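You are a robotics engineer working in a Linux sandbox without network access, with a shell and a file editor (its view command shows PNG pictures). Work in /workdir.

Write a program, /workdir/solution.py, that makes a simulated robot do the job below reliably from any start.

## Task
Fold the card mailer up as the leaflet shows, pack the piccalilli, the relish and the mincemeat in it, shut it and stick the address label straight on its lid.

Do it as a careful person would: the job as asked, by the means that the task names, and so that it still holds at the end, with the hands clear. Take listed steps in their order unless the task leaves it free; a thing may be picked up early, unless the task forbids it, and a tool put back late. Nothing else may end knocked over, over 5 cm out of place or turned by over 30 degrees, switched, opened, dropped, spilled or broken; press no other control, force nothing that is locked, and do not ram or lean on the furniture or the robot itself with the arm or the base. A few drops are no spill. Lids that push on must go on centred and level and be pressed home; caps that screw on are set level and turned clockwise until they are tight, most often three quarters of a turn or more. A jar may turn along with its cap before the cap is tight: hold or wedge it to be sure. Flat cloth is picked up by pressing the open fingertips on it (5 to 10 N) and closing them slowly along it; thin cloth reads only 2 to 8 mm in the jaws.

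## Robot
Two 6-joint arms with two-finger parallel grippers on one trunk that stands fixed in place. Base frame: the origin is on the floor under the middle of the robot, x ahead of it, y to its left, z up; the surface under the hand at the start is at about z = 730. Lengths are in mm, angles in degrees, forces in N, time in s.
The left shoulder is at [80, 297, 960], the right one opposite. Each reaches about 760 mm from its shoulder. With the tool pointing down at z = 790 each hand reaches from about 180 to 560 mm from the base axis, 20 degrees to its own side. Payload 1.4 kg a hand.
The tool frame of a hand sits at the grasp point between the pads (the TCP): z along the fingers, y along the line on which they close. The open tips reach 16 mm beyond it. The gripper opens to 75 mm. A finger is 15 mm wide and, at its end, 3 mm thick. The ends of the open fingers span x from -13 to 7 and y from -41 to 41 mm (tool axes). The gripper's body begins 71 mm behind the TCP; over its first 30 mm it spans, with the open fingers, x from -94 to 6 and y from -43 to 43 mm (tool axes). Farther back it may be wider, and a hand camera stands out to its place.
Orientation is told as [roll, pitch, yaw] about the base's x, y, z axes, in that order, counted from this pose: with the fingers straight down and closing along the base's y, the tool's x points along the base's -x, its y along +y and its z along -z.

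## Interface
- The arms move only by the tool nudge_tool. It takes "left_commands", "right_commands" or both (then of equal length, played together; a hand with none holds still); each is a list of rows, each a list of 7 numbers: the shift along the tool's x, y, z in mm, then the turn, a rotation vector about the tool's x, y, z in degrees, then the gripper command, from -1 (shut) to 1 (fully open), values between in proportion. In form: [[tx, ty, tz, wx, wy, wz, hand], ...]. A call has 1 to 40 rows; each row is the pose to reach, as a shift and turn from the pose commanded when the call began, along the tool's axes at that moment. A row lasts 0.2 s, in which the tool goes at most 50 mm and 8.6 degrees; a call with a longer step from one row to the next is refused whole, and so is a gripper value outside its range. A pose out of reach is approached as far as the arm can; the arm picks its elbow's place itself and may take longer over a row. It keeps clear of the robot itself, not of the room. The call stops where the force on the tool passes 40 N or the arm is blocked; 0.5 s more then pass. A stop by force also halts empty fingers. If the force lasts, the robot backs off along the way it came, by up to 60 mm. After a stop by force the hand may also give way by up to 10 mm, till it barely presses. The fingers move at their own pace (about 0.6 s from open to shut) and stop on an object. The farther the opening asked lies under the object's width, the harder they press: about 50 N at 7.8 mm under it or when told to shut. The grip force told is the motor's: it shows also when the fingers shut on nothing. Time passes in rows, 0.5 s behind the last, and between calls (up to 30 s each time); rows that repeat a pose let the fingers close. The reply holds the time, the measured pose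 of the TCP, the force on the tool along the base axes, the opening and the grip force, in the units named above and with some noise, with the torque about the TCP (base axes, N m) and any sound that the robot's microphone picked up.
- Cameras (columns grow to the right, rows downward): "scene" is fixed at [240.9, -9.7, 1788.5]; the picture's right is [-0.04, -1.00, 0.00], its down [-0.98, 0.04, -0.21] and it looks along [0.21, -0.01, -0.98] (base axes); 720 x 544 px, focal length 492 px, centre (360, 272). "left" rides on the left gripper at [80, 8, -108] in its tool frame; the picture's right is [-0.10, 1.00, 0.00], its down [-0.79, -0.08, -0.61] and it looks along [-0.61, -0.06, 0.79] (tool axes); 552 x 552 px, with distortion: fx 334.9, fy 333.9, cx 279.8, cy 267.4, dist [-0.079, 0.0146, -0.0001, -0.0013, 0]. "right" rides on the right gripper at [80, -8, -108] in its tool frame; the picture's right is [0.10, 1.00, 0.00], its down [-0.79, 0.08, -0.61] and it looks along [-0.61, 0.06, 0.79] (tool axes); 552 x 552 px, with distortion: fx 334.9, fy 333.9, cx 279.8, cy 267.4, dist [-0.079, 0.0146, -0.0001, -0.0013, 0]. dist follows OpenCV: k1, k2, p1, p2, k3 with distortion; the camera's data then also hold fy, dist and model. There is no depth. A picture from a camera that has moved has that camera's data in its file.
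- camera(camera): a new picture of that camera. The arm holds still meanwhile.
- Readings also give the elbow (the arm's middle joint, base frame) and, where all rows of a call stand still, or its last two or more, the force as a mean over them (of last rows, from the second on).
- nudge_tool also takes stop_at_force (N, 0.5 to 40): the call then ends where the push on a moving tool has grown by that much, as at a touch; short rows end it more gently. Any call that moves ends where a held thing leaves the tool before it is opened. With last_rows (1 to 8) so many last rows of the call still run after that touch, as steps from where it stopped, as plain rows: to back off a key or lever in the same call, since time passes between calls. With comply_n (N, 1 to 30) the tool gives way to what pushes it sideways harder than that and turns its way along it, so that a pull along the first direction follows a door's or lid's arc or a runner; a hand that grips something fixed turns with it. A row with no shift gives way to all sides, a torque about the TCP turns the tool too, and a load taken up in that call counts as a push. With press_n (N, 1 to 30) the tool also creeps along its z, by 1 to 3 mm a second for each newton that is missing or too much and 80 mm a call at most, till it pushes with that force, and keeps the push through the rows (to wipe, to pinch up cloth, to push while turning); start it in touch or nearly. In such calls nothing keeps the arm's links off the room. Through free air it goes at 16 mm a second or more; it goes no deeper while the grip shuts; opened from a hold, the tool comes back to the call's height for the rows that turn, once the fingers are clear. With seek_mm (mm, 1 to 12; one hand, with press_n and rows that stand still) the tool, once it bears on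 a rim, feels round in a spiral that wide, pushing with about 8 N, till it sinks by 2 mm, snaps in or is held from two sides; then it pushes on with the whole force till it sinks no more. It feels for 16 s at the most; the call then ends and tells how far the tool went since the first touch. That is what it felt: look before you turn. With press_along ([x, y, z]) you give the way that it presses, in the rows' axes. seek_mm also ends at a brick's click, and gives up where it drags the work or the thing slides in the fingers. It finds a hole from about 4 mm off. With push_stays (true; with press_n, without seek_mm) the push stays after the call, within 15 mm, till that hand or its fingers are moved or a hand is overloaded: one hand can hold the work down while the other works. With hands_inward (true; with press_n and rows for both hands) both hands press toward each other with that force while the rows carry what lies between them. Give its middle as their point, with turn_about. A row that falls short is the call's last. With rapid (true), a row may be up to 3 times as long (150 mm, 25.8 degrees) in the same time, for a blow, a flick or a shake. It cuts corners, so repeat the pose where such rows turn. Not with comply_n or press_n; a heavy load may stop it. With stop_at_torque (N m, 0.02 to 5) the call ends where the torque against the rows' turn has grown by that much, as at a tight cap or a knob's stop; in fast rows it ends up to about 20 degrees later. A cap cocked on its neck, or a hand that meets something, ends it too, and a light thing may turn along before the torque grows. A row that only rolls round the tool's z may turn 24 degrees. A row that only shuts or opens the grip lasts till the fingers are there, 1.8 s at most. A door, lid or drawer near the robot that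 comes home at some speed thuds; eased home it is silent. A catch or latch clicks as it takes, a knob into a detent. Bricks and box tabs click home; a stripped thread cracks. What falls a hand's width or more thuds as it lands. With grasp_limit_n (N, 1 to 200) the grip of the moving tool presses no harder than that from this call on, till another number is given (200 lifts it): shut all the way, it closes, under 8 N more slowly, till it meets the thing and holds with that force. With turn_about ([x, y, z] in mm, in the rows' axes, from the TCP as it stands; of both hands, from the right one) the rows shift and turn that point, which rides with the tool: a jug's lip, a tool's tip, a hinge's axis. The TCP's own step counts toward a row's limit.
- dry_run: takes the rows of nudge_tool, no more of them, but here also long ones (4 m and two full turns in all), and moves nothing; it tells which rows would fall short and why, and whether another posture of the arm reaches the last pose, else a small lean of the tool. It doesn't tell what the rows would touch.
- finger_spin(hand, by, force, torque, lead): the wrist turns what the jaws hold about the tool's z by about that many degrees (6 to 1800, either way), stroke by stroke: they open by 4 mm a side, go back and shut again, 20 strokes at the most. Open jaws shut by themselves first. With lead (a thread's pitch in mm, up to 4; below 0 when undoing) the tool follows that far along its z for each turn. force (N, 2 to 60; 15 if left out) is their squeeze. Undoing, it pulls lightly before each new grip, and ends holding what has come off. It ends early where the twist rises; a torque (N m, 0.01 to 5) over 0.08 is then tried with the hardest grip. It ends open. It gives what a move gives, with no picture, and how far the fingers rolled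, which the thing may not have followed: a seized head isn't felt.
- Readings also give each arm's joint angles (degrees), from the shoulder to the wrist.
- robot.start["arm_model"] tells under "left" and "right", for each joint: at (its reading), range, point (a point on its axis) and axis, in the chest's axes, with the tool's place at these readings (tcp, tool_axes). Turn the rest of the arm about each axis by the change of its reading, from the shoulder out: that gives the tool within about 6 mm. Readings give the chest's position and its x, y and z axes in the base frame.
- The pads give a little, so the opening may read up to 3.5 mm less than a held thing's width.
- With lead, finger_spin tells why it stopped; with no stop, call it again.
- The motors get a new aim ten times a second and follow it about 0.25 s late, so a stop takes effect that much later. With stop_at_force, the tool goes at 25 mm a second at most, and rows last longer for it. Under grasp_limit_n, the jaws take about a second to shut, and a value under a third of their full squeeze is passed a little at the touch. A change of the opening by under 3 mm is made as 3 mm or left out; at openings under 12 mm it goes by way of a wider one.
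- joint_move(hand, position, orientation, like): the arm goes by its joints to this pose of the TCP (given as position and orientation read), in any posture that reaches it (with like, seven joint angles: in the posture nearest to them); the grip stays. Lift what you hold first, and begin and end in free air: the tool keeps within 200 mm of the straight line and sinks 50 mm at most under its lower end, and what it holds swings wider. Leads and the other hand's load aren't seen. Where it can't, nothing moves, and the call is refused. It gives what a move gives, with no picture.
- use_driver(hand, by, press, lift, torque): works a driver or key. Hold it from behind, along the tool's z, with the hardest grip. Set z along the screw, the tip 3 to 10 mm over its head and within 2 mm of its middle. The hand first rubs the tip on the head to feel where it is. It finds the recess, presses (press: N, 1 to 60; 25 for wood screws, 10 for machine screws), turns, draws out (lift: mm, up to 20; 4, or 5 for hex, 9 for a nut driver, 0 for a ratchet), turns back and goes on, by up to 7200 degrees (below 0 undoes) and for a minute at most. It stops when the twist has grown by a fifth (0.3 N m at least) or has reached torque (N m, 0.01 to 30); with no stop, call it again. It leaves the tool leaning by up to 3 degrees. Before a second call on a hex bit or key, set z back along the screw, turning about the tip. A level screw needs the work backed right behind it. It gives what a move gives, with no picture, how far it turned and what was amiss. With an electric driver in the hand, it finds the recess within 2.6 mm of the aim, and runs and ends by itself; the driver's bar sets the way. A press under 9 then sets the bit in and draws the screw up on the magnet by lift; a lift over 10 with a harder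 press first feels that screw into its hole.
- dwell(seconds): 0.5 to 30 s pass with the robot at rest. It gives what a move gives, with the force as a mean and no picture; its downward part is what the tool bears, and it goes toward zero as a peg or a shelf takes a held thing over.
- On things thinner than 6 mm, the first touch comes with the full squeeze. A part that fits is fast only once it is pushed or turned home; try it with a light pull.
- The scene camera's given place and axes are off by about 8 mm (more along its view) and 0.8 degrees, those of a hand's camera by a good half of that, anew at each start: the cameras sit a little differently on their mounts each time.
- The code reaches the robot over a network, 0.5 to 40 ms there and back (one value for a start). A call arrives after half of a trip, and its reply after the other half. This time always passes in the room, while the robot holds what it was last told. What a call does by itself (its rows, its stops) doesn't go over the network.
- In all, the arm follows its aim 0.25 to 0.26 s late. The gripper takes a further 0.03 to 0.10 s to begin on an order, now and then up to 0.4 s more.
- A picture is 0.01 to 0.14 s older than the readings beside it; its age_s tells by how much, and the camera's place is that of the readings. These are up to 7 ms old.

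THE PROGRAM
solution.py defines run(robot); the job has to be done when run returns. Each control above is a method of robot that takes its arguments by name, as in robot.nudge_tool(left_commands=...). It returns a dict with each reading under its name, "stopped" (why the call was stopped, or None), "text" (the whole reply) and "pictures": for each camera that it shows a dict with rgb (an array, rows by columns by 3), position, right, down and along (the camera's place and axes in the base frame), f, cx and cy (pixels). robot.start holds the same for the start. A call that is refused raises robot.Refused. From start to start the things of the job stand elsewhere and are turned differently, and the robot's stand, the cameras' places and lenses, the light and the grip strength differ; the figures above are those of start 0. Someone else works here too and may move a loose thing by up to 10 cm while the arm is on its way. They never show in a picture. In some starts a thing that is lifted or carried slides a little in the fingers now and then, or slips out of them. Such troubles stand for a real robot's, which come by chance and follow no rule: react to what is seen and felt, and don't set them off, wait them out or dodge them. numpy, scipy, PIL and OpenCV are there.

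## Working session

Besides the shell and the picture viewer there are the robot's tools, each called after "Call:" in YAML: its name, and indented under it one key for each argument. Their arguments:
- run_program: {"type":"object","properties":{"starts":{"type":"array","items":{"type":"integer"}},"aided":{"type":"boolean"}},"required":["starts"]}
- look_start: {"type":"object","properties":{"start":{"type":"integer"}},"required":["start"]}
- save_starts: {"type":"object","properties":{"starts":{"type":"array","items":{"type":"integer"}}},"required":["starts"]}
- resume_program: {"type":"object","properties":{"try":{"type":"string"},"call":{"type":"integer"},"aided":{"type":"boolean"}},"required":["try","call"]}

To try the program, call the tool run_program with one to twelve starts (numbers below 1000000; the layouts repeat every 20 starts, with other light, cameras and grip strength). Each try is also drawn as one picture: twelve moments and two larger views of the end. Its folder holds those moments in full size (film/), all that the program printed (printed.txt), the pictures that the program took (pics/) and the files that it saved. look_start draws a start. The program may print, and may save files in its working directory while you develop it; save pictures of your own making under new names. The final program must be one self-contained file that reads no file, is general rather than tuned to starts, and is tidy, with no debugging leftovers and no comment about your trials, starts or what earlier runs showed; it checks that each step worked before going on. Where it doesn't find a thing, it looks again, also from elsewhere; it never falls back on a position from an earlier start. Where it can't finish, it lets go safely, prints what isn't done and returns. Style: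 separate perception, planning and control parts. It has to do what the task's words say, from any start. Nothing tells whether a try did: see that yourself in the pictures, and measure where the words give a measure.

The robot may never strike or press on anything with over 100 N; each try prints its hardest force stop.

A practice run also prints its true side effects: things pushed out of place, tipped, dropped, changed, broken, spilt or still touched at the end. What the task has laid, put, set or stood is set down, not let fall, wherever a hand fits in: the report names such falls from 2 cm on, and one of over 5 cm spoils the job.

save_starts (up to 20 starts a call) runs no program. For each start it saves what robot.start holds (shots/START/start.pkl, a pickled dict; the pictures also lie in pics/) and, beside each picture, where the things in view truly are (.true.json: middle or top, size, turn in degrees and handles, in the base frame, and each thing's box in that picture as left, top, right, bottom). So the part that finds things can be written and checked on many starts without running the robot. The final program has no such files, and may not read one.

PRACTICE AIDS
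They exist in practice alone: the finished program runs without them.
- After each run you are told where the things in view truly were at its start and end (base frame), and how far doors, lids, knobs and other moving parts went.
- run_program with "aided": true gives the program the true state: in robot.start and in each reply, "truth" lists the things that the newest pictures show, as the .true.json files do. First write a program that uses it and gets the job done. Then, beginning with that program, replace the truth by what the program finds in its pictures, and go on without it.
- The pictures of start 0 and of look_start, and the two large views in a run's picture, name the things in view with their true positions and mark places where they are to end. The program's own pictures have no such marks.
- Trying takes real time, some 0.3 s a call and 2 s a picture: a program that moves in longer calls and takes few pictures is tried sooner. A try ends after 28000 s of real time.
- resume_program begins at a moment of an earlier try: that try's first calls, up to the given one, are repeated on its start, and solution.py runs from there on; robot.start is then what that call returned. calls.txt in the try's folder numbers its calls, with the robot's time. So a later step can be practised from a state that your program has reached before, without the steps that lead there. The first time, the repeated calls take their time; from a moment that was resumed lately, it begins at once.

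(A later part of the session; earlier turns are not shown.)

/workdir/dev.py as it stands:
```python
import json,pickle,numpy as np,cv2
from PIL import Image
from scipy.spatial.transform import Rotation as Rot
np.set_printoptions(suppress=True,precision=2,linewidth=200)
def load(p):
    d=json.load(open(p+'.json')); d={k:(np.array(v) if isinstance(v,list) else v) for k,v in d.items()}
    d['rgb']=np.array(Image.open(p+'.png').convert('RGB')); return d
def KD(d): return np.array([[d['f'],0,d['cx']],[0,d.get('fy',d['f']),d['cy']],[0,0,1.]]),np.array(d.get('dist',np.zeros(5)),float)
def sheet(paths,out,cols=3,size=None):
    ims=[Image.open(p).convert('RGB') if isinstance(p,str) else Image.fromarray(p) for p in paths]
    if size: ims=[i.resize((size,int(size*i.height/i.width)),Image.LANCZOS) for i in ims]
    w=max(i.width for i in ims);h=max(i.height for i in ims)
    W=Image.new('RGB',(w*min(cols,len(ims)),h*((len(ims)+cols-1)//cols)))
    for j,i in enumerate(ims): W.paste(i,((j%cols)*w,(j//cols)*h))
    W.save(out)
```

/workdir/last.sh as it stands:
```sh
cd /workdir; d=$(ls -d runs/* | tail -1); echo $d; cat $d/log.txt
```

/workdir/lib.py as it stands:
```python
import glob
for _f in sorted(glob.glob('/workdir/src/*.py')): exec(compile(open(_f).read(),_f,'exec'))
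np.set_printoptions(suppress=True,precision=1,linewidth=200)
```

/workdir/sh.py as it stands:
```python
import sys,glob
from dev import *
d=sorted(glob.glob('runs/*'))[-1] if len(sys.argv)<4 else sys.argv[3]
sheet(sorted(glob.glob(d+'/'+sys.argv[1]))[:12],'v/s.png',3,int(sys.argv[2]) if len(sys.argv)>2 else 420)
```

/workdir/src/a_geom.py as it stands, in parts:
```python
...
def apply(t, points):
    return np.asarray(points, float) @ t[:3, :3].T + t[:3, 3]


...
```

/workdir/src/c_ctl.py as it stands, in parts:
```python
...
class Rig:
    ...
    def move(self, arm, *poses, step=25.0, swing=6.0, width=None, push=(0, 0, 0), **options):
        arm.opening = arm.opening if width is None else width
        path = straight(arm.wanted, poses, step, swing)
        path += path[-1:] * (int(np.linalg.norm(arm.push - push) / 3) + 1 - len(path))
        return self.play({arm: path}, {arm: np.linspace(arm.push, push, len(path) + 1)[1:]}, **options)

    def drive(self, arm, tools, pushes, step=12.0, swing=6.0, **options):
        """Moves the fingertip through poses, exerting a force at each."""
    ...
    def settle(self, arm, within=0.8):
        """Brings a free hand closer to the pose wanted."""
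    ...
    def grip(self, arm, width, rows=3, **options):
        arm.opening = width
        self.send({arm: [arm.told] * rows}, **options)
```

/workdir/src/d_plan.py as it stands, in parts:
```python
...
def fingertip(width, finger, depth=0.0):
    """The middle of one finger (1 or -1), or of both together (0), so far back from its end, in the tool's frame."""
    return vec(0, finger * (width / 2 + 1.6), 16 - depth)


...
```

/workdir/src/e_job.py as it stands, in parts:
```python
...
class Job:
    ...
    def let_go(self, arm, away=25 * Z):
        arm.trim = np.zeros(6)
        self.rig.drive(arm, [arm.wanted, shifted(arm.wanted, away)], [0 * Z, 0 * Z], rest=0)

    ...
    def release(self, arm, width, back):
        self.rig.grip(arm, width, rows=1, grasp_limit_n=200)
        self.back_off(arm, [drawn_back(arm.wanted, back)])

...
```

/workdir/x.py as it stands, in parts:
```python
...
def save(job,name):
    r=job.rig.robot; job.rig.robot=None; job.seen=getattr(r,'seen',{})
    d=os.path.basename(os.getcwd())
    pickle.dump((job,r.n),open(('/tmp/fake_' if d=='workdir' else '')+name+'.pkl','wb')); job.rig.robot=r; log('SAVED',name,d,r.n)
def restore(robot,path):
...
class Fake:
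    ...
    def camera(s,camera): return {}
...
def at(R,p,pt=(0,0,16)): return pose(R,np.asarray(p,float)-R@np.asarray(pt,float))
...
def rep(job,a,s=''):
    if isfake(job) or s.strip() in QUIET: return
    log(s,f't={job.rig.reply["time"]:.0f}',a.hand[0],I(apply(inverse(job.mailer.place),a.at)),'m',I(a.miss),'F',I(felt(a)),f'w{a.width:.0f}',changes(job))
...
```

Call:
resume_program:
  try: "060_start2"
  call: 204
  aided: true

```text
start 2: the program ran to its end; ended at 534 s after 6 calls; force stops 0; side effects: parcel front is still touched; parcel right roll is still touched; picture: runs/061_start2/film.png
truly, at the start (base frame, mm): card mailer middle [347.0, -30.0, 740.0], turned -90.0 degrees; piccalilli middle [340.0, 287.0, 758.0], turned 177.0 degrees; card mailer inside top [351.0, -30.0, 742.0], turned -90.0 degrees; relish middle [282.0, 208.0, 758.0], turned -91.0 degrees; mincemeat middle [600.0, 274.0, 758.0], turned -96.0 degrees; address label middle [461.0, -365.0, 814.0], turned -90.0 degrees; card mailer left inner wall middle [348.0, 147.0, 740.0], turned to -0.0 degrees (shut 90.0, open 0.0); card mailer right outer wall middle [346.0, -147.0, 740.0], turned to 0.0 degrees (shut 90.0, open 0.0); card mailer right front ear middle [270.0, -139.0, 740.0], turned to -0.0 degrees (shut 90.0, open 0.0); card mailer front wall middle [269.0, -29.0, 740.0], turned to 0.0 degrees (shut 90.0, open 0.0); card mailer right wall top middle [346.0, -177.0, 740.0], turned to -0.0 degrees (shut 90.0, open 0.0); card mailer left wall top middle [348.0, 118.0, 740.0], turned to -0.0 degrees (shut 90.0, open 0.0); card mailer right inner wall middle [346.0, -206.0, 740.0], turned to -0.0 degrees (shut 90.0, open 0.0); card mailer right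 back ear middle [423.0, -140.0, 740.0], turned to 0.0 degrees (shut 90.0, open 0.0); card mailer left outer wall middle [347.0, 88.0, 740.0], turned to 0.0 degrees (shut 90.0, open 0.0); card mailer back wall middle [425.0, -30.0, 740.0], turned to -0.0 degrees (shut 90.0, open 0.0)
truly, at the end (base frame, mm): card mailer middle [358.0, -24.0, 740.0], turned -91.0 degrees; card mailer inside top [362.0, -24.0, 742.0], turned -91.0 degrees; relish middle [282.0, 208.0, 758.0], turned -91.0 degrees; mincemeat middle [601.0, 274.0, 758.0], turned -96.0 degrees; address label middle [461.0, -365.0, 814.0], turned -90.0 degrees; card mailer left front ear middle [331.0, 64.0, 766.0], turned to 91.7 degrees (shut 90.0, open 0.0); card mailer right inner wall middle [357.0, -100.0, 793.0], turned to 60.0 degrees (shut 90.0, open 0.0); card mailer right wall top middle [356.0, -128.0, 794.0], turned to 54.3 degrees (shut 90.0, open 0.0); card mailer right front ear middle [327.0, -111.0, 766.0], turned to 88.6 degrees (shut 90.0, open 0.0); card mailer front wall middle [307.0, -22.0, 767.0], turned to 90.0 degrees (shut 90.0, open 0.0); card mailer right outer wall middle [356.0, -122.0, 766.0], turned to 73.2 degrees (shut 90.0, open 0.0); card mailer right back ear middle [388.0, -113.0, 768.0], turned to 88.1 degrees (shut 90.0, open 0.0); card mailer left outer wall middle [361.0, 94.0, 741.0], turned to 1.0 degrees (shut 90.0, open 0.0); card mailer left back ear middle [392.0, 63.0, 768.0], turned to 89.7 degrees (shut 90.0, open 0.0); card mailer right lid wing middle [417.0, -124.0, 844.0], turned to 0.0 degrees (shut 90.0, open 0.0); card mailer left wall top middle [362.0, 124.0, 742.0], turned to 1.3 degrees (shut 90.0, open 0.0)
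truly, parts that move: card mailer left inner wall turns from 90 (shut) to 0 (open) degrees: -0 at the start, -0 to 1.3 on the way, 1.3 at the end; card mailer right outer wall turns from 90 (shut) to 0 (open) degrees: 0 at the start, 0 to 90.8 on the way, 73.2 at the end; card mailer right front ear turns from 90 (shut) to 0 (open) degrees: -0 at the start, -0.9 to 153.4 on the way, 88.6 at the end; card mailer front wall turns from 90 (shut) to 0 (open) degrees: 0 at the start, 0 to 90.8 on the way, 90 at the end; card mailer right wall top turns from 90 (shut) to 0 (open) degrees: -0 at the start, -0.2 to 94.3 on the way, 54.3 at the end; card mailer left wall top turns from 90 (shut) to 0 (open) degrees: -0 at the start, -0.3 to 1.3 on the way, 1.3 at the end; card mailer right inner wall turns from 90 (shut) to 0 (open) degrees: -0 at the start, -0 to 111.2 on the way, 60 at the end; card mailer right back ear turns from 90 (shut) to 0 (open) degrees: 0 at the start, -18.1 to 151.7 on the way, 88.1 at the end
```

```bash
cd /workdir && sh last.sh | grep -v "^   [hp]"
```

```text
runs/061_start2
sq16 t=527 r -18,-83,20 m -1,6,10 F 3,0,-12 w16 M[358,-23,740] y-91 t0 fw=90 lbe=90 lfe=92 rbe=90 rfe=90 riw=93 row=90 rwt=76
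sq24 t=528 r -18,-83,20 m -1,6,10 F 3,0,-12 w15 riw=95 rwt=74
sq35 t=530 r -19,-84,20 m -1,5,10 F 3,0,-12 w14 riw=98 rwt=72
sq50 t=532 r -18,-87,20 m -1,2,10 F 3,1,-13 w8 M[359,-23,740] riw=111 rwt=69
rel t=534 r -31,-90,56 m 4,-1,-1 F -1,0,2 w30 M[358,-24,740] rbe=88 rfe=89 riw=60 row=73 rwt=54
```

```bash
cd /workdir && cat > solution.py <<'E'
import sys; sys.path.insert(0,'/workdir')
from x import *
def run(robot):
    job=self=restore(robot,'060_start2/squeezed'); rig=job.rig; arm=job.right
    for f in (50,10,8,6,5,4,3,2):
        rig.grip(arm,0,grasp_limit_n=f,rows=5); rep(job,arm,f'sq{f}')
    self.release(arm,30,50); rep(job,arm,'rel')
if __name__=='__main__': run(None)
E
python solution.py
```

```text
(no output)
```

Call:
resume_program:
  try: "060_start2"
  call: 204
  aided: true

```text
start 2: the program ran to its end; ended at 540 s after 10 calls; force stops 0; side effects: parcel front is still touched; parcel right inner is still touched; picture: runs/062_start2/film.png
truly, at the start (base frame, mm): card mailer middle [347.0, -30.0, 740.0], turned -90.0 degrees; piccalilli middle [340.0, 287.0, 758.0], turned 177.0 degrees; card mailer inside top [351.0, -30.0, 742.0], turned -90.0 degrees; relish middle [282.0, 208.0, 758.0], turned -91.0 degrees; mincemeat middle [600.0, 274.0, 758.0], turned -96.0 degrees; address label middle [461.0, -365.0, 814.0], turned -90.0 degrees; card mailer left inner wall middle [348.0, 147.0, 740.0], turned to -0.0 degrees (shut 90.0, open 0.0); card mailer right outer wall middle [346.0, -147.0, 740.0], turned to 0.0 degrees (shut 90.0, open 0.0); card mailer right front ear middle [270.0, -139.0, 740.0], turned to -0.0 degrees (shut 90.0, open 0.0); card mailer front wall middle [269.0, -29.0, 740.0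], turned to 0.0 degrees (shut 90.0, open 0.0); card mailer right wall top middle [346.0, -177.0, 740.0], turned to -0.0 degrees (shut 90.0, open 0.0); card mailer left wall top middle [348.0, 118.0, 740.0], turned to -0.0 degrees (shut 90.0, open 0.0); card mailer right inner wall middle [346.0, -206.0, 740.0], turned to -0.0 degrees (shut 90.0, open 0.0); card mailer right back ear middle [423.0, -140.0, 740.0], turned to 0.0 degrees (shut 90.0, open 0.0); card mailer left outer wall middle [347.0, 88.0, 740.0], turned to 0.0 degrees (shut 90.0, open 0.0); card mailer back wall middle [425.0, -30.0, 740.0], turned to -0.0 degrees (shut 90.0, open 0.0)
truly, at the end (base frame, mm): card mailer middle [359.0, -24.0, 740.0], turned -91.0 degrees; relish middle [282.0, 208.0, 758.0], turned -91.0 degrees; mincemeat middle [601.0, 274.0, 758.0], turned -96.0 degrees; address label middle [461.0, -365.0, 814.0], turned -90.0 degrees; card mailer left front ear middle [332.0, 63.0, 766.0], turned to 91.7 degrees (shut 90.0, open 0.0); card mailer right wall top middle [356.0, -127.0, 794.0], turned to 54.0 degrees (shut 90.0, open 0.0); card mailer right inner wall middle [357.0, -100.0, 791.0], turned to 65.4 degrees (shut 90.0, open 0.0); card mailer right front ear middle [327.0, -111.0, 766.0], turned to 88.6 degrees (shut 90.0, open 0.0); card mailer front wall middle [307.0, -23.0, 767.0], turned to 89.8 degrees (shut 90.0, open 0.0); card mailer right outer wall middle [356.0, -122.0, 766.0], turned to 74.3 degrees (shut 90.0, open 0.0); card mailer left outer wall middle [362.0, 93.0, 741.0], turned to 1.0 degrees (shut 90.0, open 0.0); card mailer right back ear middle [388.0, -113.0, 768.0], turned to 87.9 degrees (shut 90.0, open 0.0); card mailer left back ear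 middle [392.0, 63.0, 768.0], turned to 89.7 degrees (shut 90.0, open 0.0); card mailer right lid wing middle [417.0, -124.0, 844.0], turned to 0.0 degrees (shut 90.0, open 0.0); card mailer left wall top middle [362.0, 123.0, 742.0], turned to 1.3 degrees (shut 90.0, open 0.0); card mailer back wall middle [413.0, -26.0, 767.0], turned to 84.6 degrees (shut 90.0, open 0.0)
truly, parts that move: card mailer left inner wall turns from 90 (shut) to 0 (open) degrees: -0 at the start, -0 to -0 on the way, -0 at the end; card mailer right outer wall turns from 90 (shut) to 0 (open) degrees: 0 at the start, 0 to 90.3 on the way, 74.3 at the end; card mailer right front ear turns from 90 (shut) to 0 (open) degrees: -0 at the start, -0 to 89.7 on the way, 88.6 at the end; card mailer front wall turns from 90 (shut) to 0 (open) degrees: 0 at the start, 0 to 90.1 on the way, 89.8 at the end; card mailer right wall top turns from 90 (shut) to 0 (open) degrees: -0 at the start, -0 to 76.2 on the way, 54 at the end; card mailer left wall top turns from 90 (shut) to 0 (open) degrees: -0 at the start, -0 to 1.3 on the way, 1.3 at the end; card mailer right inner wall turns from 90 (shut) to 0 (open) degrees: -0 at the start, -0 to 111.2 on the way, 65.4 at the end; card mailer right back ear turns from 90 (shut) to 0 (open) degrees: 0 at the start, 0 to 89.7 on the way, 87.9 at the end
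```

```bash
cd /workdir && sh last.sh | grep -v "^   [hp]"
```

```text
runs/062_start2
sq50 t=527 r -19,-87,20 m -1,2,10 F 3,1,-13 w9 M[359,-23,740] y-91 t0 bw=85 fw=90 lbe=90 lfe=92 rbe=90 rfe=90 riw=111 row=90 rwt=69
sq10 t=528 r -18,-87,20 m -1,2,10 F 3,1,-13 w9 
sq8 t=530 r -18,-87,20 m -1,2,10 F 3,1,-13 w9 M[359,-24,740]
sq6 t=531 r -18,-87,20 m -1,2,10 F 2,1,-13 w9 
sq5 t=533 r -18,-87,20 m -1,2,10 F 3,1,-13 w9 
sq4 t=534 r -18,-87,20 m -1,2,10 F 3,1,-13 w9 
sq3 t=536 r -18,-87,20 m -1,2,10 F 2,1,-13 w9 
sq2 t=537 r -18,-87,20 m -1,2,10 F 2,1,-13 w9 
rel t=540 r -33,-89,57 m 2,0,0 F 0,0,0 w30 rbe=88 rfe=89 riw=65 row=74 rwt=54
```

```bash
cd /workdir && grep "^   [hp]" runs/060_start2/log.txt | tail -3; cat > solution.py <<'E'
import sys; sys.path.insert(0,'/workdir')
from x import *
def run(robot):
    job=self=restore(robot,'060_start2/squeezed'); rig=job.rig; arm=job.right
    for f in (50,3):
        rig.grip(arm,0,grasp_limit_n=f,rows=5); rep(job,arm,f'sq{f} {rig.reply["right_grip_force"]} {arm.width}')
    if robot:
        for c in ('left','right','scene'): rig.robot.camera(camera=c)
    for f in (12,20,28):
        rig.drive(arm,[arm.wanted],[-f*Z],rest=4); rep(job,arm,f'dn{f} {rig.reply["right_grip_force"]} {arm.width}')
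    rig.drive(arm,[arm.wanted],[0*Z],rest=4)
    self.release(arm,30,50); rep(job,arm,'rel')
if __name__=='__main__': run(None)
E
python solution.py
```

```text
   hold l 250 -92/40/-92
   push r 0 -20/58/100 -20/45/120 -20/32/120
   push r 0 -5/52/81 -2/52/88 -5/52/81 -8/46/67 -6/31/58 -4/23/27 -2/20/-2
   PLATFORM gap right -7
   PLATFORM gap right -3
```

Call:
resume_program:
  try: "060_start2"
  call: 204
  aided: true

```text
start 2: the program ran to its end; ended at 539 s after 13 calls; force stops 0; side effects: parcel front is still touched; picture: runs/063_start2/film.png
truly, at the start (base frame, mm): card mailer middle [347.0, -30.0, 740.0], turned -90.0 degrees; piccalilli middle [340.0, 287.0, 758.0], turned 177.0 degrees; card mailer inside top [351.0, -30.0, 742.0], turned -90.0 degrees; relish middle [282.0, 208.0, 758.0], turned -91.0 degrees; mincemeat middle [600.0, 274.0, 758.0], turned -96.0 degrees; address label middle [461.0, -365.0, 814.0], turned -90.0 degrees; card mailer left inner wall middle [348.0, 147.0, 740.0], turned to -0.0 degrees (shut 90.0, open 0.0); card mailer right outer wall middle [346.0, -147.0, 740.0], turned to 0.0 degrees (shut 90.0, open 0.0); card mailer right front ear middle [270.0, -139.0, 740.0], turned to -0.0 degrees (shut 90.0, open 0.0); card mailer front wall middle [269.0, -29.0, 740.0], turned to 0.0 degrees (shut 90.0, open 0.0); card mailer right wall top middle [346.0, -177.0, 740.0], turned to -0.0 degrees (shut 90.0, open 0.0); card mailer left wall top middle [348.0, 118.0, 740.0], turned to -0.0 degrees (shut 90.0, open 0.0); card mailer right inner wall middle [346.0, -206.0, 740.0], turned to -0.0 degrees (shut 90.0, open 0.0); card mailer right back ear middle [423.0, -140.0, 740.0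], turned to 0.0 degrees (shut 90.0, open 0.0); card mailer left outer wall middle [347.0, 88.0, 740.0], turned to 0.0 degrees (shut 90.0, open 0.0); card mailer back wall middle [425.0, -30.0, 740.0], turned to -0.0 degrees (shut 90.0, open 0.0)
truly, at the end (base frame, mm): card mailer middle [359.0, -24.0, 740.0], turned -91.0 degrees; card mailer inside top [363.0, -24.0, 742.0], turned -91.0 degrees; relish middle [282.0, 208.0, 758.0], turned -91.0 degrees; mincemeat middle [601.0, 274.0, 758.0], turned -96.0 degrees; address label middle [461.0, -365.0, 814.0], turned -90.0 degrees; card mailer left front ear middle [332.0, 63.0, 766.0], turned to 91.7 degrees (shut 90.0, open 0.0); card mailer right inner wall middle [357.0, -120.0, 793.0], turned to 64.7 degrees (shut 90.0, open 0.0); card mailer front wall middle [307.0, -23.0, 767.0], turned to 89.9 degrees (shut 90.0, open 0.0); card mailer right front ear middle [328.0, -111.0, 766.0], turned to 88.6 degrees (shut 90.0, open 0.0); card mailer right wall top middle [356.0, -146.0, 786.0], turned to 53.1 degrees (shut 90.0, open 0.0); card mailer right outer wall middle [356.0, -131.0, 762.0], turned to 52.1 degrees (shut 90.0, open 0.0); card mailer left outer wall middle [361.0, 94.0, 741.0], turned to 1.0 degrees (shut 90.0, open 0.0); card mailer left back ear middle [392.0, 63.0, 768.0], turned to 89.7 degrees (shut 90.0, open 0.0); card mailer right back ear middle [388.0, -113.0, 768.0], turned to 87.0 degrees (shut 90.0, open 0.0); card mailer right lid wing middle [417.0, -124.0, 844.0], turned to 0.0 degrees (shut 90.0, open 0.0); card mailer left wall top middle [362.0, 123.0, 742.0], turned to 1.3 degrees (shut 90.0, open 0.0)
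truly, parts that move: card mailer left inner wall turns from 90 (shut) to 0 (open) degrees: -0 at the start, -0 to -0 on the way, -0 at the end; card mailer right outer wall turns from 90 (shut) to 0 (open) degrees: 0 at the start, 0 to 90.3 on the way, 52.1 at the end; card mailer right front ear turns from 90 (shut) to 0 (open) degrees: -0 at the start, -0 to 89.7 on the way, 88.6 at the end; card mailer front wall turns from 90 (shut) to 0 (open) degrees: 0 at the start, 0 to 90.1 on the way, 89.9 at the end; card mailer right wall top turns from 90 (shut) to 0 (open) degrees: -0 at the start, -0 to 76.2 on the way, 53.1 at the end; card mailer left wall top turns from 90 (shut) to 0 (open) degrees: -0 at the start, -0 to 1.3 on the way, 1.3 at the end; card mailer right inner wall turns from 90 (shut) to 0 (open) degrees: -0 at the start, -0 to 111.2 on the way, 64.7 at the end; card mailer right back ear turns from 90 (shut) to 0 (open) degrees: 0 at the start, 0 to 89.7 on the way, 87 at the end
```

```bash
cd /workdir && sh last.sh | grep -v "^   [hp]"; python sh.py 'pics/00[1-9]*.png' 552; ls runs/063*/pics runs/063*/film
```

```text
runs/063_start2
sq50 36.1 8.6 t=527 r -19,-87,20 m -1,2,10 F 3,1,-13 w9 M[359,-23,740] y-91 t0 bw=85 fw=90 lbe=90 lfe=92 rbe=90 rfe=90 riw=111 row=90 rwt=69
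sq3 36.1 8.6 t=528 r -18,-87,20 m -1,2,10 F 3,1,-13 w9 
dn12 35.1 8.6 t=530 r -18,-86,21 m 0,3,11 F 2,1,-21 w9 M[359,-24,740]
   call 211 nudge_tool right hand out of reach, approached as far as the arm can: row 3 (row 3: the arm would meet the robot's body; short by 10.0 mm and 2.0 degrees)
dn20 35.8 8.6 t=531 r -23,-90,15 m 0,0,0 F 0,0,-1 w9 
   call 213 nudge_tool right hand out of reach, approached as far as the arm can: row 7 (row 7: the arm would meet the robot's body; short by 4.0 mm and 1.0 degrees)
dn28 36.1 8.6 t=534 r -20,-87,18 m 0,0,0 F 0,0,-1 w9 
rel t=539 r -31,-84,67 m 5,4,2 F 0,0,0 w30 bw=84 rbe=87 rfe=89 riw=65 row=52 rwt=53
runs/063_start2/film:
00_524s.png
01_524s.png
02_524s.png
03_528s.png
04_528s.png
05_528s.png
06_528s.png
07_528s.png
08_528s.png
09_539s.png
10_539s.png
11_539s.png

runs/063_start2/pics:
256_left.json
256_left.png
257_right.json
257_right.png
258_scene.json
258_scene.pngTraceback (most recent call last):
  File "/workdir/sh.py", line 4, in <module>
    sheet(sorted(glob.glob(d+'/'+sys.argv[1]))[:12],'v/s.png',3,int(sys.argv[2]) if len(sys.argv)>2 else 420)
    ~~~~~^^^^^^^^^^^^^^^^^^^^^^^^^^^^^^^^^^^^^^^^^^^^^^^^^^^^^^^^^^^^^^^^^^^^^^^^^^^^^^^^^^^^^^^^^^^^^^^^^^^^
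  File "/workdir/dev.py", line 12, in sheet
    w=max(i.width for i in ims);h=max(i.height for i in ims)
ValueError: max() iterable argument is empty
```

View /workdir/v/s.png

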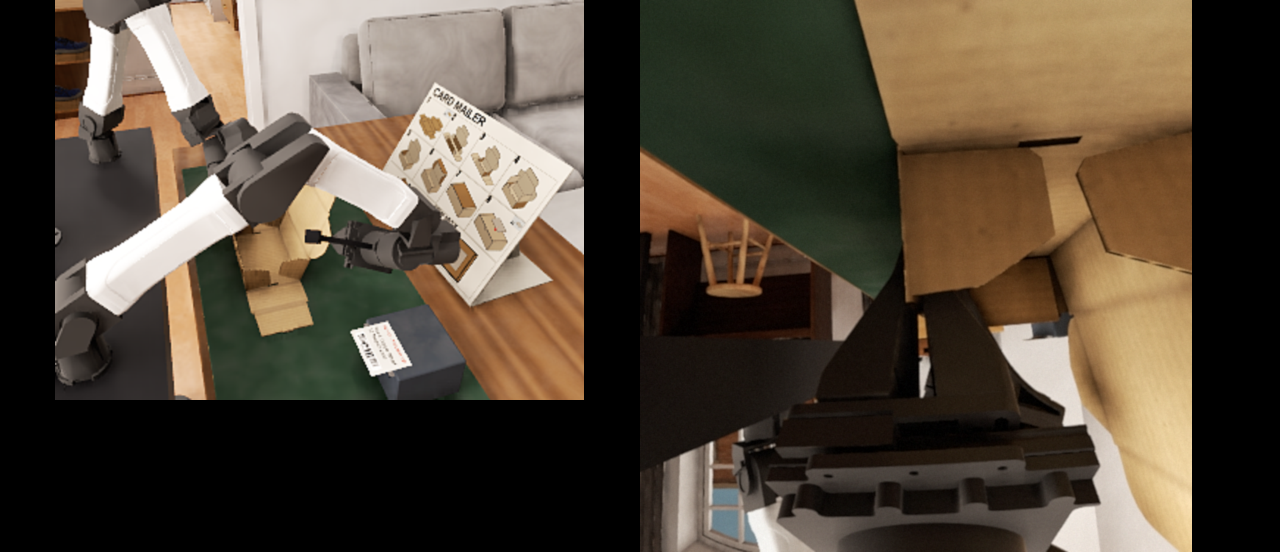

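```bash
cd /workdir && python sh.py 'pics/*.png' 552; cat > solution.py <<'E'
import sys; sys.path.insert(0,'/workdir')
from x import *
def run(robot):
    job=self=restore(robot,'060_start2/squeezed'); rig=job.rig; arm=job.right
    for w in (0,5,8.5,0,9.5,0,10.5):
        rig.grip(arm,w,grasp_limit_n=200,rows=6); rep(job,arm,f'w{w} {rig.reply["right_grip_force"]} {arm.width}')
    self.release(arm,30,50); rep(job,arm,'rel')
if __name__=='__main__': run(None)
E
python solution.py
```

```text
(no output)
```

Call:
resume_program:
  try: "060_start2"
  call: 204
  aided: true

```text
start 2: the program ran to its end; ended at 541 s after 9 calls; force stops 0; side effects: parcel front is still touched; picture: runs/064_start2/film.png
truly, at the start (base frame, mm): card mailer middle [347.0, -30.0, 740.0], turned -90.0 degrees; piccalilli middle [340.0, 287.0, 758.0], turned 177.0 degrees; card mailer inside top [351.0, -30.0, 742.0], turned -90.0 degrees; relish middle [282.0, 208.0, 758.0], turned -91.0 degrees; mincemeat middle [600.0, 274.0, 758.0], turned -96.0 degrees; address label middle [461.0, -365.0, 814.0], turned -90.0 degrees; card mailer left inner wall middle [348.0, 147.0, 740.0], turned to -0.0 degrees (shut 90.0, open 0.0); card mailer right outer wall middle [346.0, -147.0, 740.0], turned to 0.0 degrees (shut 90.0, open 0.0); card mailer right front ear middle [270.0, -139.0, 740.0], turned to -0.0 degrees (shut 90.0, open 0.0); card mailer front wall middle [269.0, -29.0, 740.0], turned to 0.0 degrees (shut 90.0, open 0.0); card mailer right wall top middle [346.0, -177.0, 740.0], turned to -0.0 degrees (shut 90.0, open 0.0); card mailer left wall top middle [348.0, 118.0, 740.0], turned to -0.0 degrees (shut 90.0, open 0.0); card mailer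 right inner wall middle [346.0, -206.0, 740.0], turned to -0.0 degrees (shut 90.0, open 0.0); card mailer right back ear middle [423.0, -140.0, 740.0], turned to 0.0 degrees (shut 90.0, open 0.0); card mailer left outer wall middle [347.0, 88.0, 740.0], turned to 0.0 degrees (shut 90.0, open 0.0); card mailer back wall middle [425.0, -30.0, 740.0], turned to -0.0 degrees (shut 90.0, open 0.0)
truly, at the end (base frame, mm): card mailer middle [358.0, -25.0, 740.0], turned -92.0 degrees; card mailer inside top [362.0, -26.0, 742.0], turned -92.0 degrees; relish middle [282.0, 208.0, 758.0], turned -91.0 degrees; mincemeat middle [601.0, 274.0, 758.0], turned -96.0 degrees; address label middle [461.0, -365.0, 814.0], turned -90.0 degrees; card mailer left front ear middle [332.0, 62.0, 766.0], turned to 91.7 degrees (shut 90.0, open 0.0); card mailer right wall top middle [356.0, -113.0, 794.0], turned to 74.6 degrees (shut 90.0, open 0.0); card mailer right front ear middle [327.0, -112.0, 766.0], turned to 89.5 degrees (shut 90.0, open 0.0); card mailer front wall middle [307.0, -24.0, 767.0], turned to 89.7 degrees (shut 90.0, open 0.0); card mailer right inner wall middle [356.0, -109.0, 770.0], turned to 104.4 degrees (shut 90.0, open 0.0); card mailer right outer wall middle [356.0, -116.0, 767.0], turned to 89.7 degrees (shut 90.0, open 0.0); card mailer right back ear middle [387.0, -114.0, 768.0], turned to 89.4 degrees (shut 90.0, open 0.0); card mailer left outer wall middle [362.0, 92.0, 741.0], turned to 1.0 degrees (shut 90.0, open 0.0); card mailer left back ear middle [392.0, 61.0, 768.0], turned to 89.7 degrees (shut 90.0, open 0.0); card mailer right lid wing middle [416.0, -126.0, 844.0], turned to 0.0 degrees (shut 90.0, open 0.0); card mailer left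 wall top middle [363.0, 122.0, 742.0], turned to 1.3 degrees (shut 90.0, open 0.0)
truly, parts that move: card mailer left inner wall turns from 90 (shut) to 0 (open) degrees: -0 at the start, -0 to -0 on the way, -0 at the end; card mailer right outer wall turns from 90 (shut) to 0 (open) degrees: 0 at the start, 0 to 90.3 on the way, 89.7 at the end; card mailer right front ear turns from 90 (shut) to 0 (open) degrees: -0 at the start, -0 to 89.7 on the way, 89.5 at the end; card mailer front wall turns from 90 (shut) to 0 (open) degrees: 0 at the start, 0 to 90.1 on the way, 89.7 at the end; card mailer right wall top turns from 90 (shut) to 0 (open) degrees: -0 at the start, -0 to 76.2 on the way, 74.6 at the end; card mailer left wall top turns from 90 (shut) to 0 (open) degrees: -0 at the start, -0 to 1.3 on the way, 1.3 at the end; card mailer right inner wall turns from 90 (shut) to 0 (open) degrees: -0 at the start, -0 to 111.2 on the way, 104.4 at the end; card mailer right back ear turns from 90 (shut) to 0 (open) degrees: 0 at the start, 0 to 89.7 on the way, 89.4 at the end
```

```bash
cd /workdir && sh last.sh | grep -v "^   [hp]"
```

```text
runs/064_start2
w0 36.1 8.6 t=527 r -19,-87,20 m -1,2,10 F 3,1,-13 w9 M[359,-23,740] y-91 t0 bw=85 fw=90 lbe=90 lfe=92 rbe=90 rfe=90 riw=111 row=90 rwt=69
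w5 36.1 8.6 t=529 r -18,-87,20 m -1,2,10 F 3,1,-13 w9 
w8.5 7.5 9.2 t=531 r -18,-87,8 m -1,2,-2 F 0,0,-3 w9 M[359,-24,740] riw=110 rwt=71
w0 51.9 8.5 t=533 r -18,-87,8 m -1,2,-2 F 0,0,-3 w8 riw=109
w9.5 2.2 9.4 t=535 r -22,-89,4 m -5,0,-6 F 0,-1,0 w9 M[359,-25,740] y-92
w0 52.4 8.5 t=537 r -22,-89,4 m -5,0,-6 F 0,-1,0 w8 M[359,-25,741] rwt=72
w10.5 0.5 10.6 t=538 r -23,-90,4 m -5,-1,-6 F 0,-1,0 w11 M[358,-25,740] riw=106 rwt=74
rel t=540 r -31,-86,58 m 4,3,1 F -1,0,1 w30 rbe=89 riw=104 rwt=75
```

View /workdir/v/s.png

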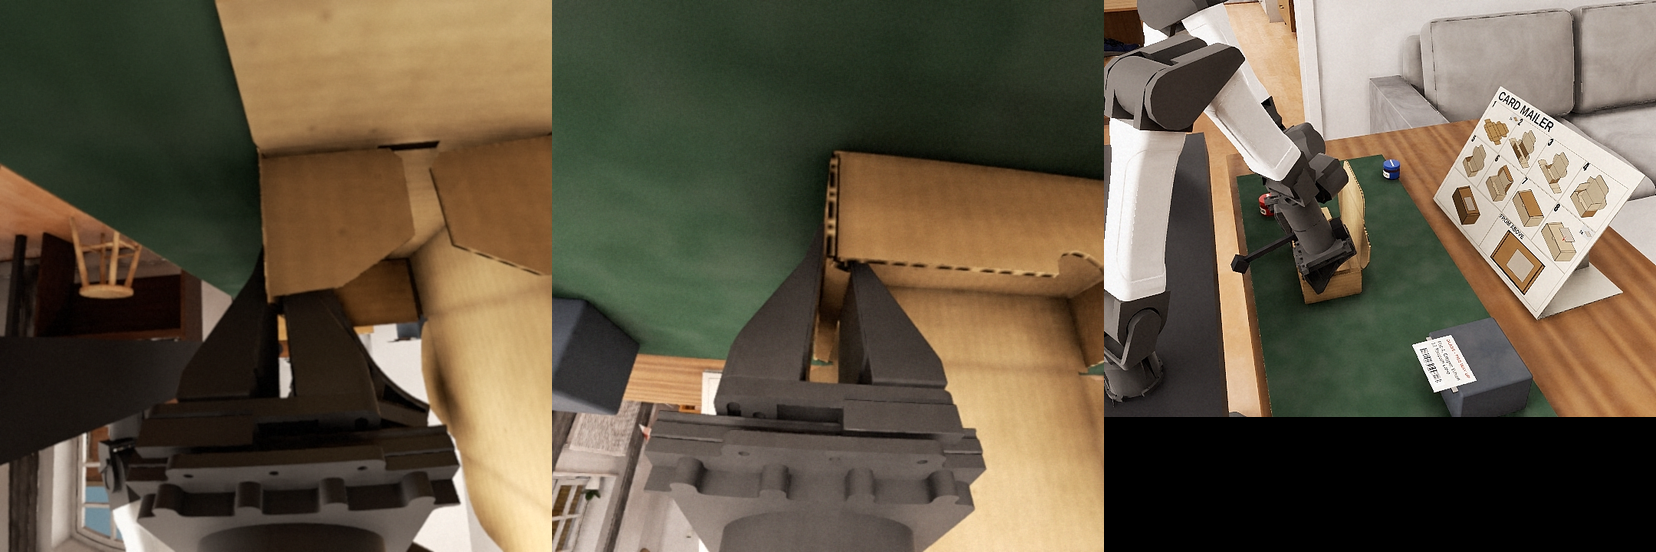

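```bash
cd /workdir && cat > solution.py <<'E'
import sys; sys.path.insert(0,'/workdir')
from x import *
def run(robot):
    job=self=restore(robot,'060_start2/squeezed'); rig=job.rig; arm=job.right
    for w in (0,10):
        rig.grip(arm,w,grasp_limit_n=200,rows=8); rep(job,arm,f'w{w} {rig.reply["right_grip_force"]} {arm.width}')
    R=arm.wanted[:3,:3]; wall=apply(arm.pose,(0,0,16)); 
    self.release(arm,30,70); rep(job,arm,'rel')
    arm.tip=fingertip(0,0); top=vec(wall[0]+15,wall[1]+1,CARD_Z+54)
    rig.move(arm,at(R,top+10*Z),width=0); rig.settle(arm); rep(job,arm,'above'); save(job,'above')
    for f in (2,8,14,20,26):
        rig.drive(arm,[at(R,top)],[-f*Z],rest=3); rep(job,arm,f'dn{f}')
    self.let_go(arm); rep(job,arm,'off')
if __name__=='__main__': run(None)
E
python solution.py
```

```text
SAVED above workdir 209
```

Call:
resume_program:
  try: "060_start2"
  call: 204
  aided: true

```text
start 2: the program ran to its end; ended at 548 s after 14 calls; force stops 0; side effects: parcel front is still touched; picture: runs/065_start2/film.png
truly, at the start (base frame, mm): card mailer middle [347.0, -30.0, 740.0], turned -90.0 degrees; piccalilli middle [340.0, 287.0, 758.0], turned 177.0 degrees; card mailer inside top [351.0, -30.0, 742.0], turned -90.0 degrees; relish middle [282.0, 208.0, 758.0], turned -91.0 degrees; mincemeat middle [600.0, 274.0, 758.0], turned -96.0 degrees; address label middle [461.0, -365.0, 814.0], turned -90.0 degrees; card mailer left inner wall middle [348.0, 147.0, 740.0], turned to -0.0 degrees (shut 90.0, open 0.0); card mailer right outer wall middle [346.0, -147.0, 740.0], turned to 0.0 degrees (shut 90.0, open 0.0); card mailer right front ear middle [270.0, -139.0, 740.0], turned to -0.0 degrees (shut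 90.0, open 0.0); card mailer front wall middle [269.0, -29.0, 740.0], turned to 0.0 degrees (shut 90.0, open 0.0); card mailer right wall top middle [346.0, -177.0, 740.0], turned to -0.0 degrees (shut 90.0, open 0.0); card mailer left wall top middle [348.0, 118.0, 740.0], turned to -0.0 degrees (shut 90.0, open 0.0); card mailer right inner wall middle [346.0, -206.0, 740.0], turned to -0.0 degrees (shut 90.0, open 0.0); card mailer right back ear middle [423.0, -140.0, 740.0], turned to 0.0 degrees (shut 90.0, open 0.0); card mailer left outer wall middle [347.0, 88.0, 740.0], turned to 0.0 degrees (shut 90.0, open 0.0); card mailer back wall middle [425.0, -30.0, 740.0], turned to -0.0 degrees (shut 90.0, open 0.0)
truly, at the end (base frame, mm): card mailer middle [358.0, -24.0, 740.0], turned -91.0 degrees; card mailer inside top [362.0, -24.0, 742.0], turned -91.0 degrees; relish middle [282.0, 208.0, 758.0], turned -91.0 degrees; mincemeat middle [601.0, 274.0, 758.0], turned -96.0 degrees; address label middle [461.0, -365.0, 814.0], turned -90.0 degrees; card mailer left front ear middle [331.0, 63.0, 766.0], turned to 91.7 degrees (shut 90.0, open 0.0); card mailer right wall top middle [356.0, -112.0, 793.0], turned to 94.0 degrees (shut 90.0, open 0.0); card mailer front wall middle [307.0, -23.0, 767.0], turned to 89.9 degrees (shut 90.0, open 0.0); card mailer right lid wing middle [412.0, -124.0, 844.0], turned to 0.0 degrees (shut 90.0, open 0.0); card mailer right inner wall middle [356.0, -108.0, 767.0], turned to 85.2 degrees (shut 90.0, open 0.0); card mailer right outer wall middle [356.0, -115.0, 767.0], turned to 89.5 degrees (shut 90.0, open 0.0); card mailer right front ear middle [327.0, -111.0, 766.0], turned to 89.4 degrees (shut 90.0, open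 0.0); card mailer right back ear middle [386.0, -112.0, 766.0], turned to 89.4 degrees (shut 90.0, open 0.0); card mailer left outer wall middle [361.0, 93.0, 741.0], turned to 1.0 degrees (shut 90.0, open 0.0); card mailer left back ear middle [391.0, 63.0, 766.0], turned to 89.7 degrees (shut 90.0, open 0.0); card mailer lid middle [414.0, -26.0, 843.0], turned to -1.4 degrees (shut 90.0, open 0.0)
truly, parts that move: card mailer left inner wall turns from 90 (shut) to 0 (open) degrees: -0 at the start, -0 to -0 on the way, -0 at the end; card mailer right outer wall turns from 90 (shut) to 0 (open) degrees: 0 at the start, 0 to 90.4 on the way, 89.5 at the end; card mailer right front ear turns from 90 (shut) to 0 (open) degrees: -0 at the start, -0 to 89.8 on the way, 89.4 at the end; card mailer front wall turns from 90 (shut) to 0 (open) degrees: 0 at the start, 0 to 90.1 on the way, 89.9 at the end; card mailer right wall top turns from 90 (shut) to 0 (open) degrees: -0 at the start, -0 to 94 on the way, 94 at the end; card mailer left wall top turns from 90 (shut) to 0 (open) degrees: -0 at the start, -0 to 1.3 on the way, 1.2 at the end; card mailer right inner wall turns from 90 (shut) to 0 (open) degrees: -0 at the start, -0 to 111.2 on the way, 85.2 at the end; card mailer right back ear turns from 90 (shut) to 0 (open) degrees: 0 at the start, 0 to 89.8 on the way, 89.4 at the end
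```

```bash
cd /workdir && sh last.sh | grep -v "^   [hp]"
```

```text
runs/065_start2
w0 36.1 8.6 t=527 r -19,-87,20 m -1,2,10 F 3,1,-13 w9 M[359,-23,740] y-91 t0 bw=85 fw=90 lbe=90 lfe=92 rbe=90 rfe=90 riw=111 row=90 rwt=69
w10 0.7 9.7 t=529 r -18,-87,7 m -1,2,-3 F 0,-1,-1 w10 M[359,-24,740] rbe=89 riw=103 rwt=77
rel t=532 r -36,-82,77 m 6,6,1 F -1,-1,1 w30 M[358,-24,740] riw=102
above t=536 r -4,-80,63 m -1,-3,-1 F 0,0,1 w0 
SAVED above 065_start2 212
   call 213 nudge_tool heard: click
dn2 t=538 r -6,-81,56 m -3,-4,2 F 1,1,-4 w0 rfe=89 riw=98 rwt=82
dn8 t=540 r -6,-80,56 m -2,-2,2 F 1,0,-10 w0 rbe=90 rfe=90 riw=96 rwt=84
dn14 t=541 r -5,-78,57 m -2,-1,3 F 0,0,-16 w0 riw=92 rwt=87
dn20 t=543 r -6,-79,56 m -3,-1,2 F 0,0,-21 w0 riw=88 rwt=91
dn26 t=545 r -8,-79,53 m -4,-2,-1 F 0,0,-26 w0 riw=85 rwt=94
off t=548 r -1,-78,78 m 3,-1,-1 F -1,0,1 w0 rbe=89 rfe=89
```

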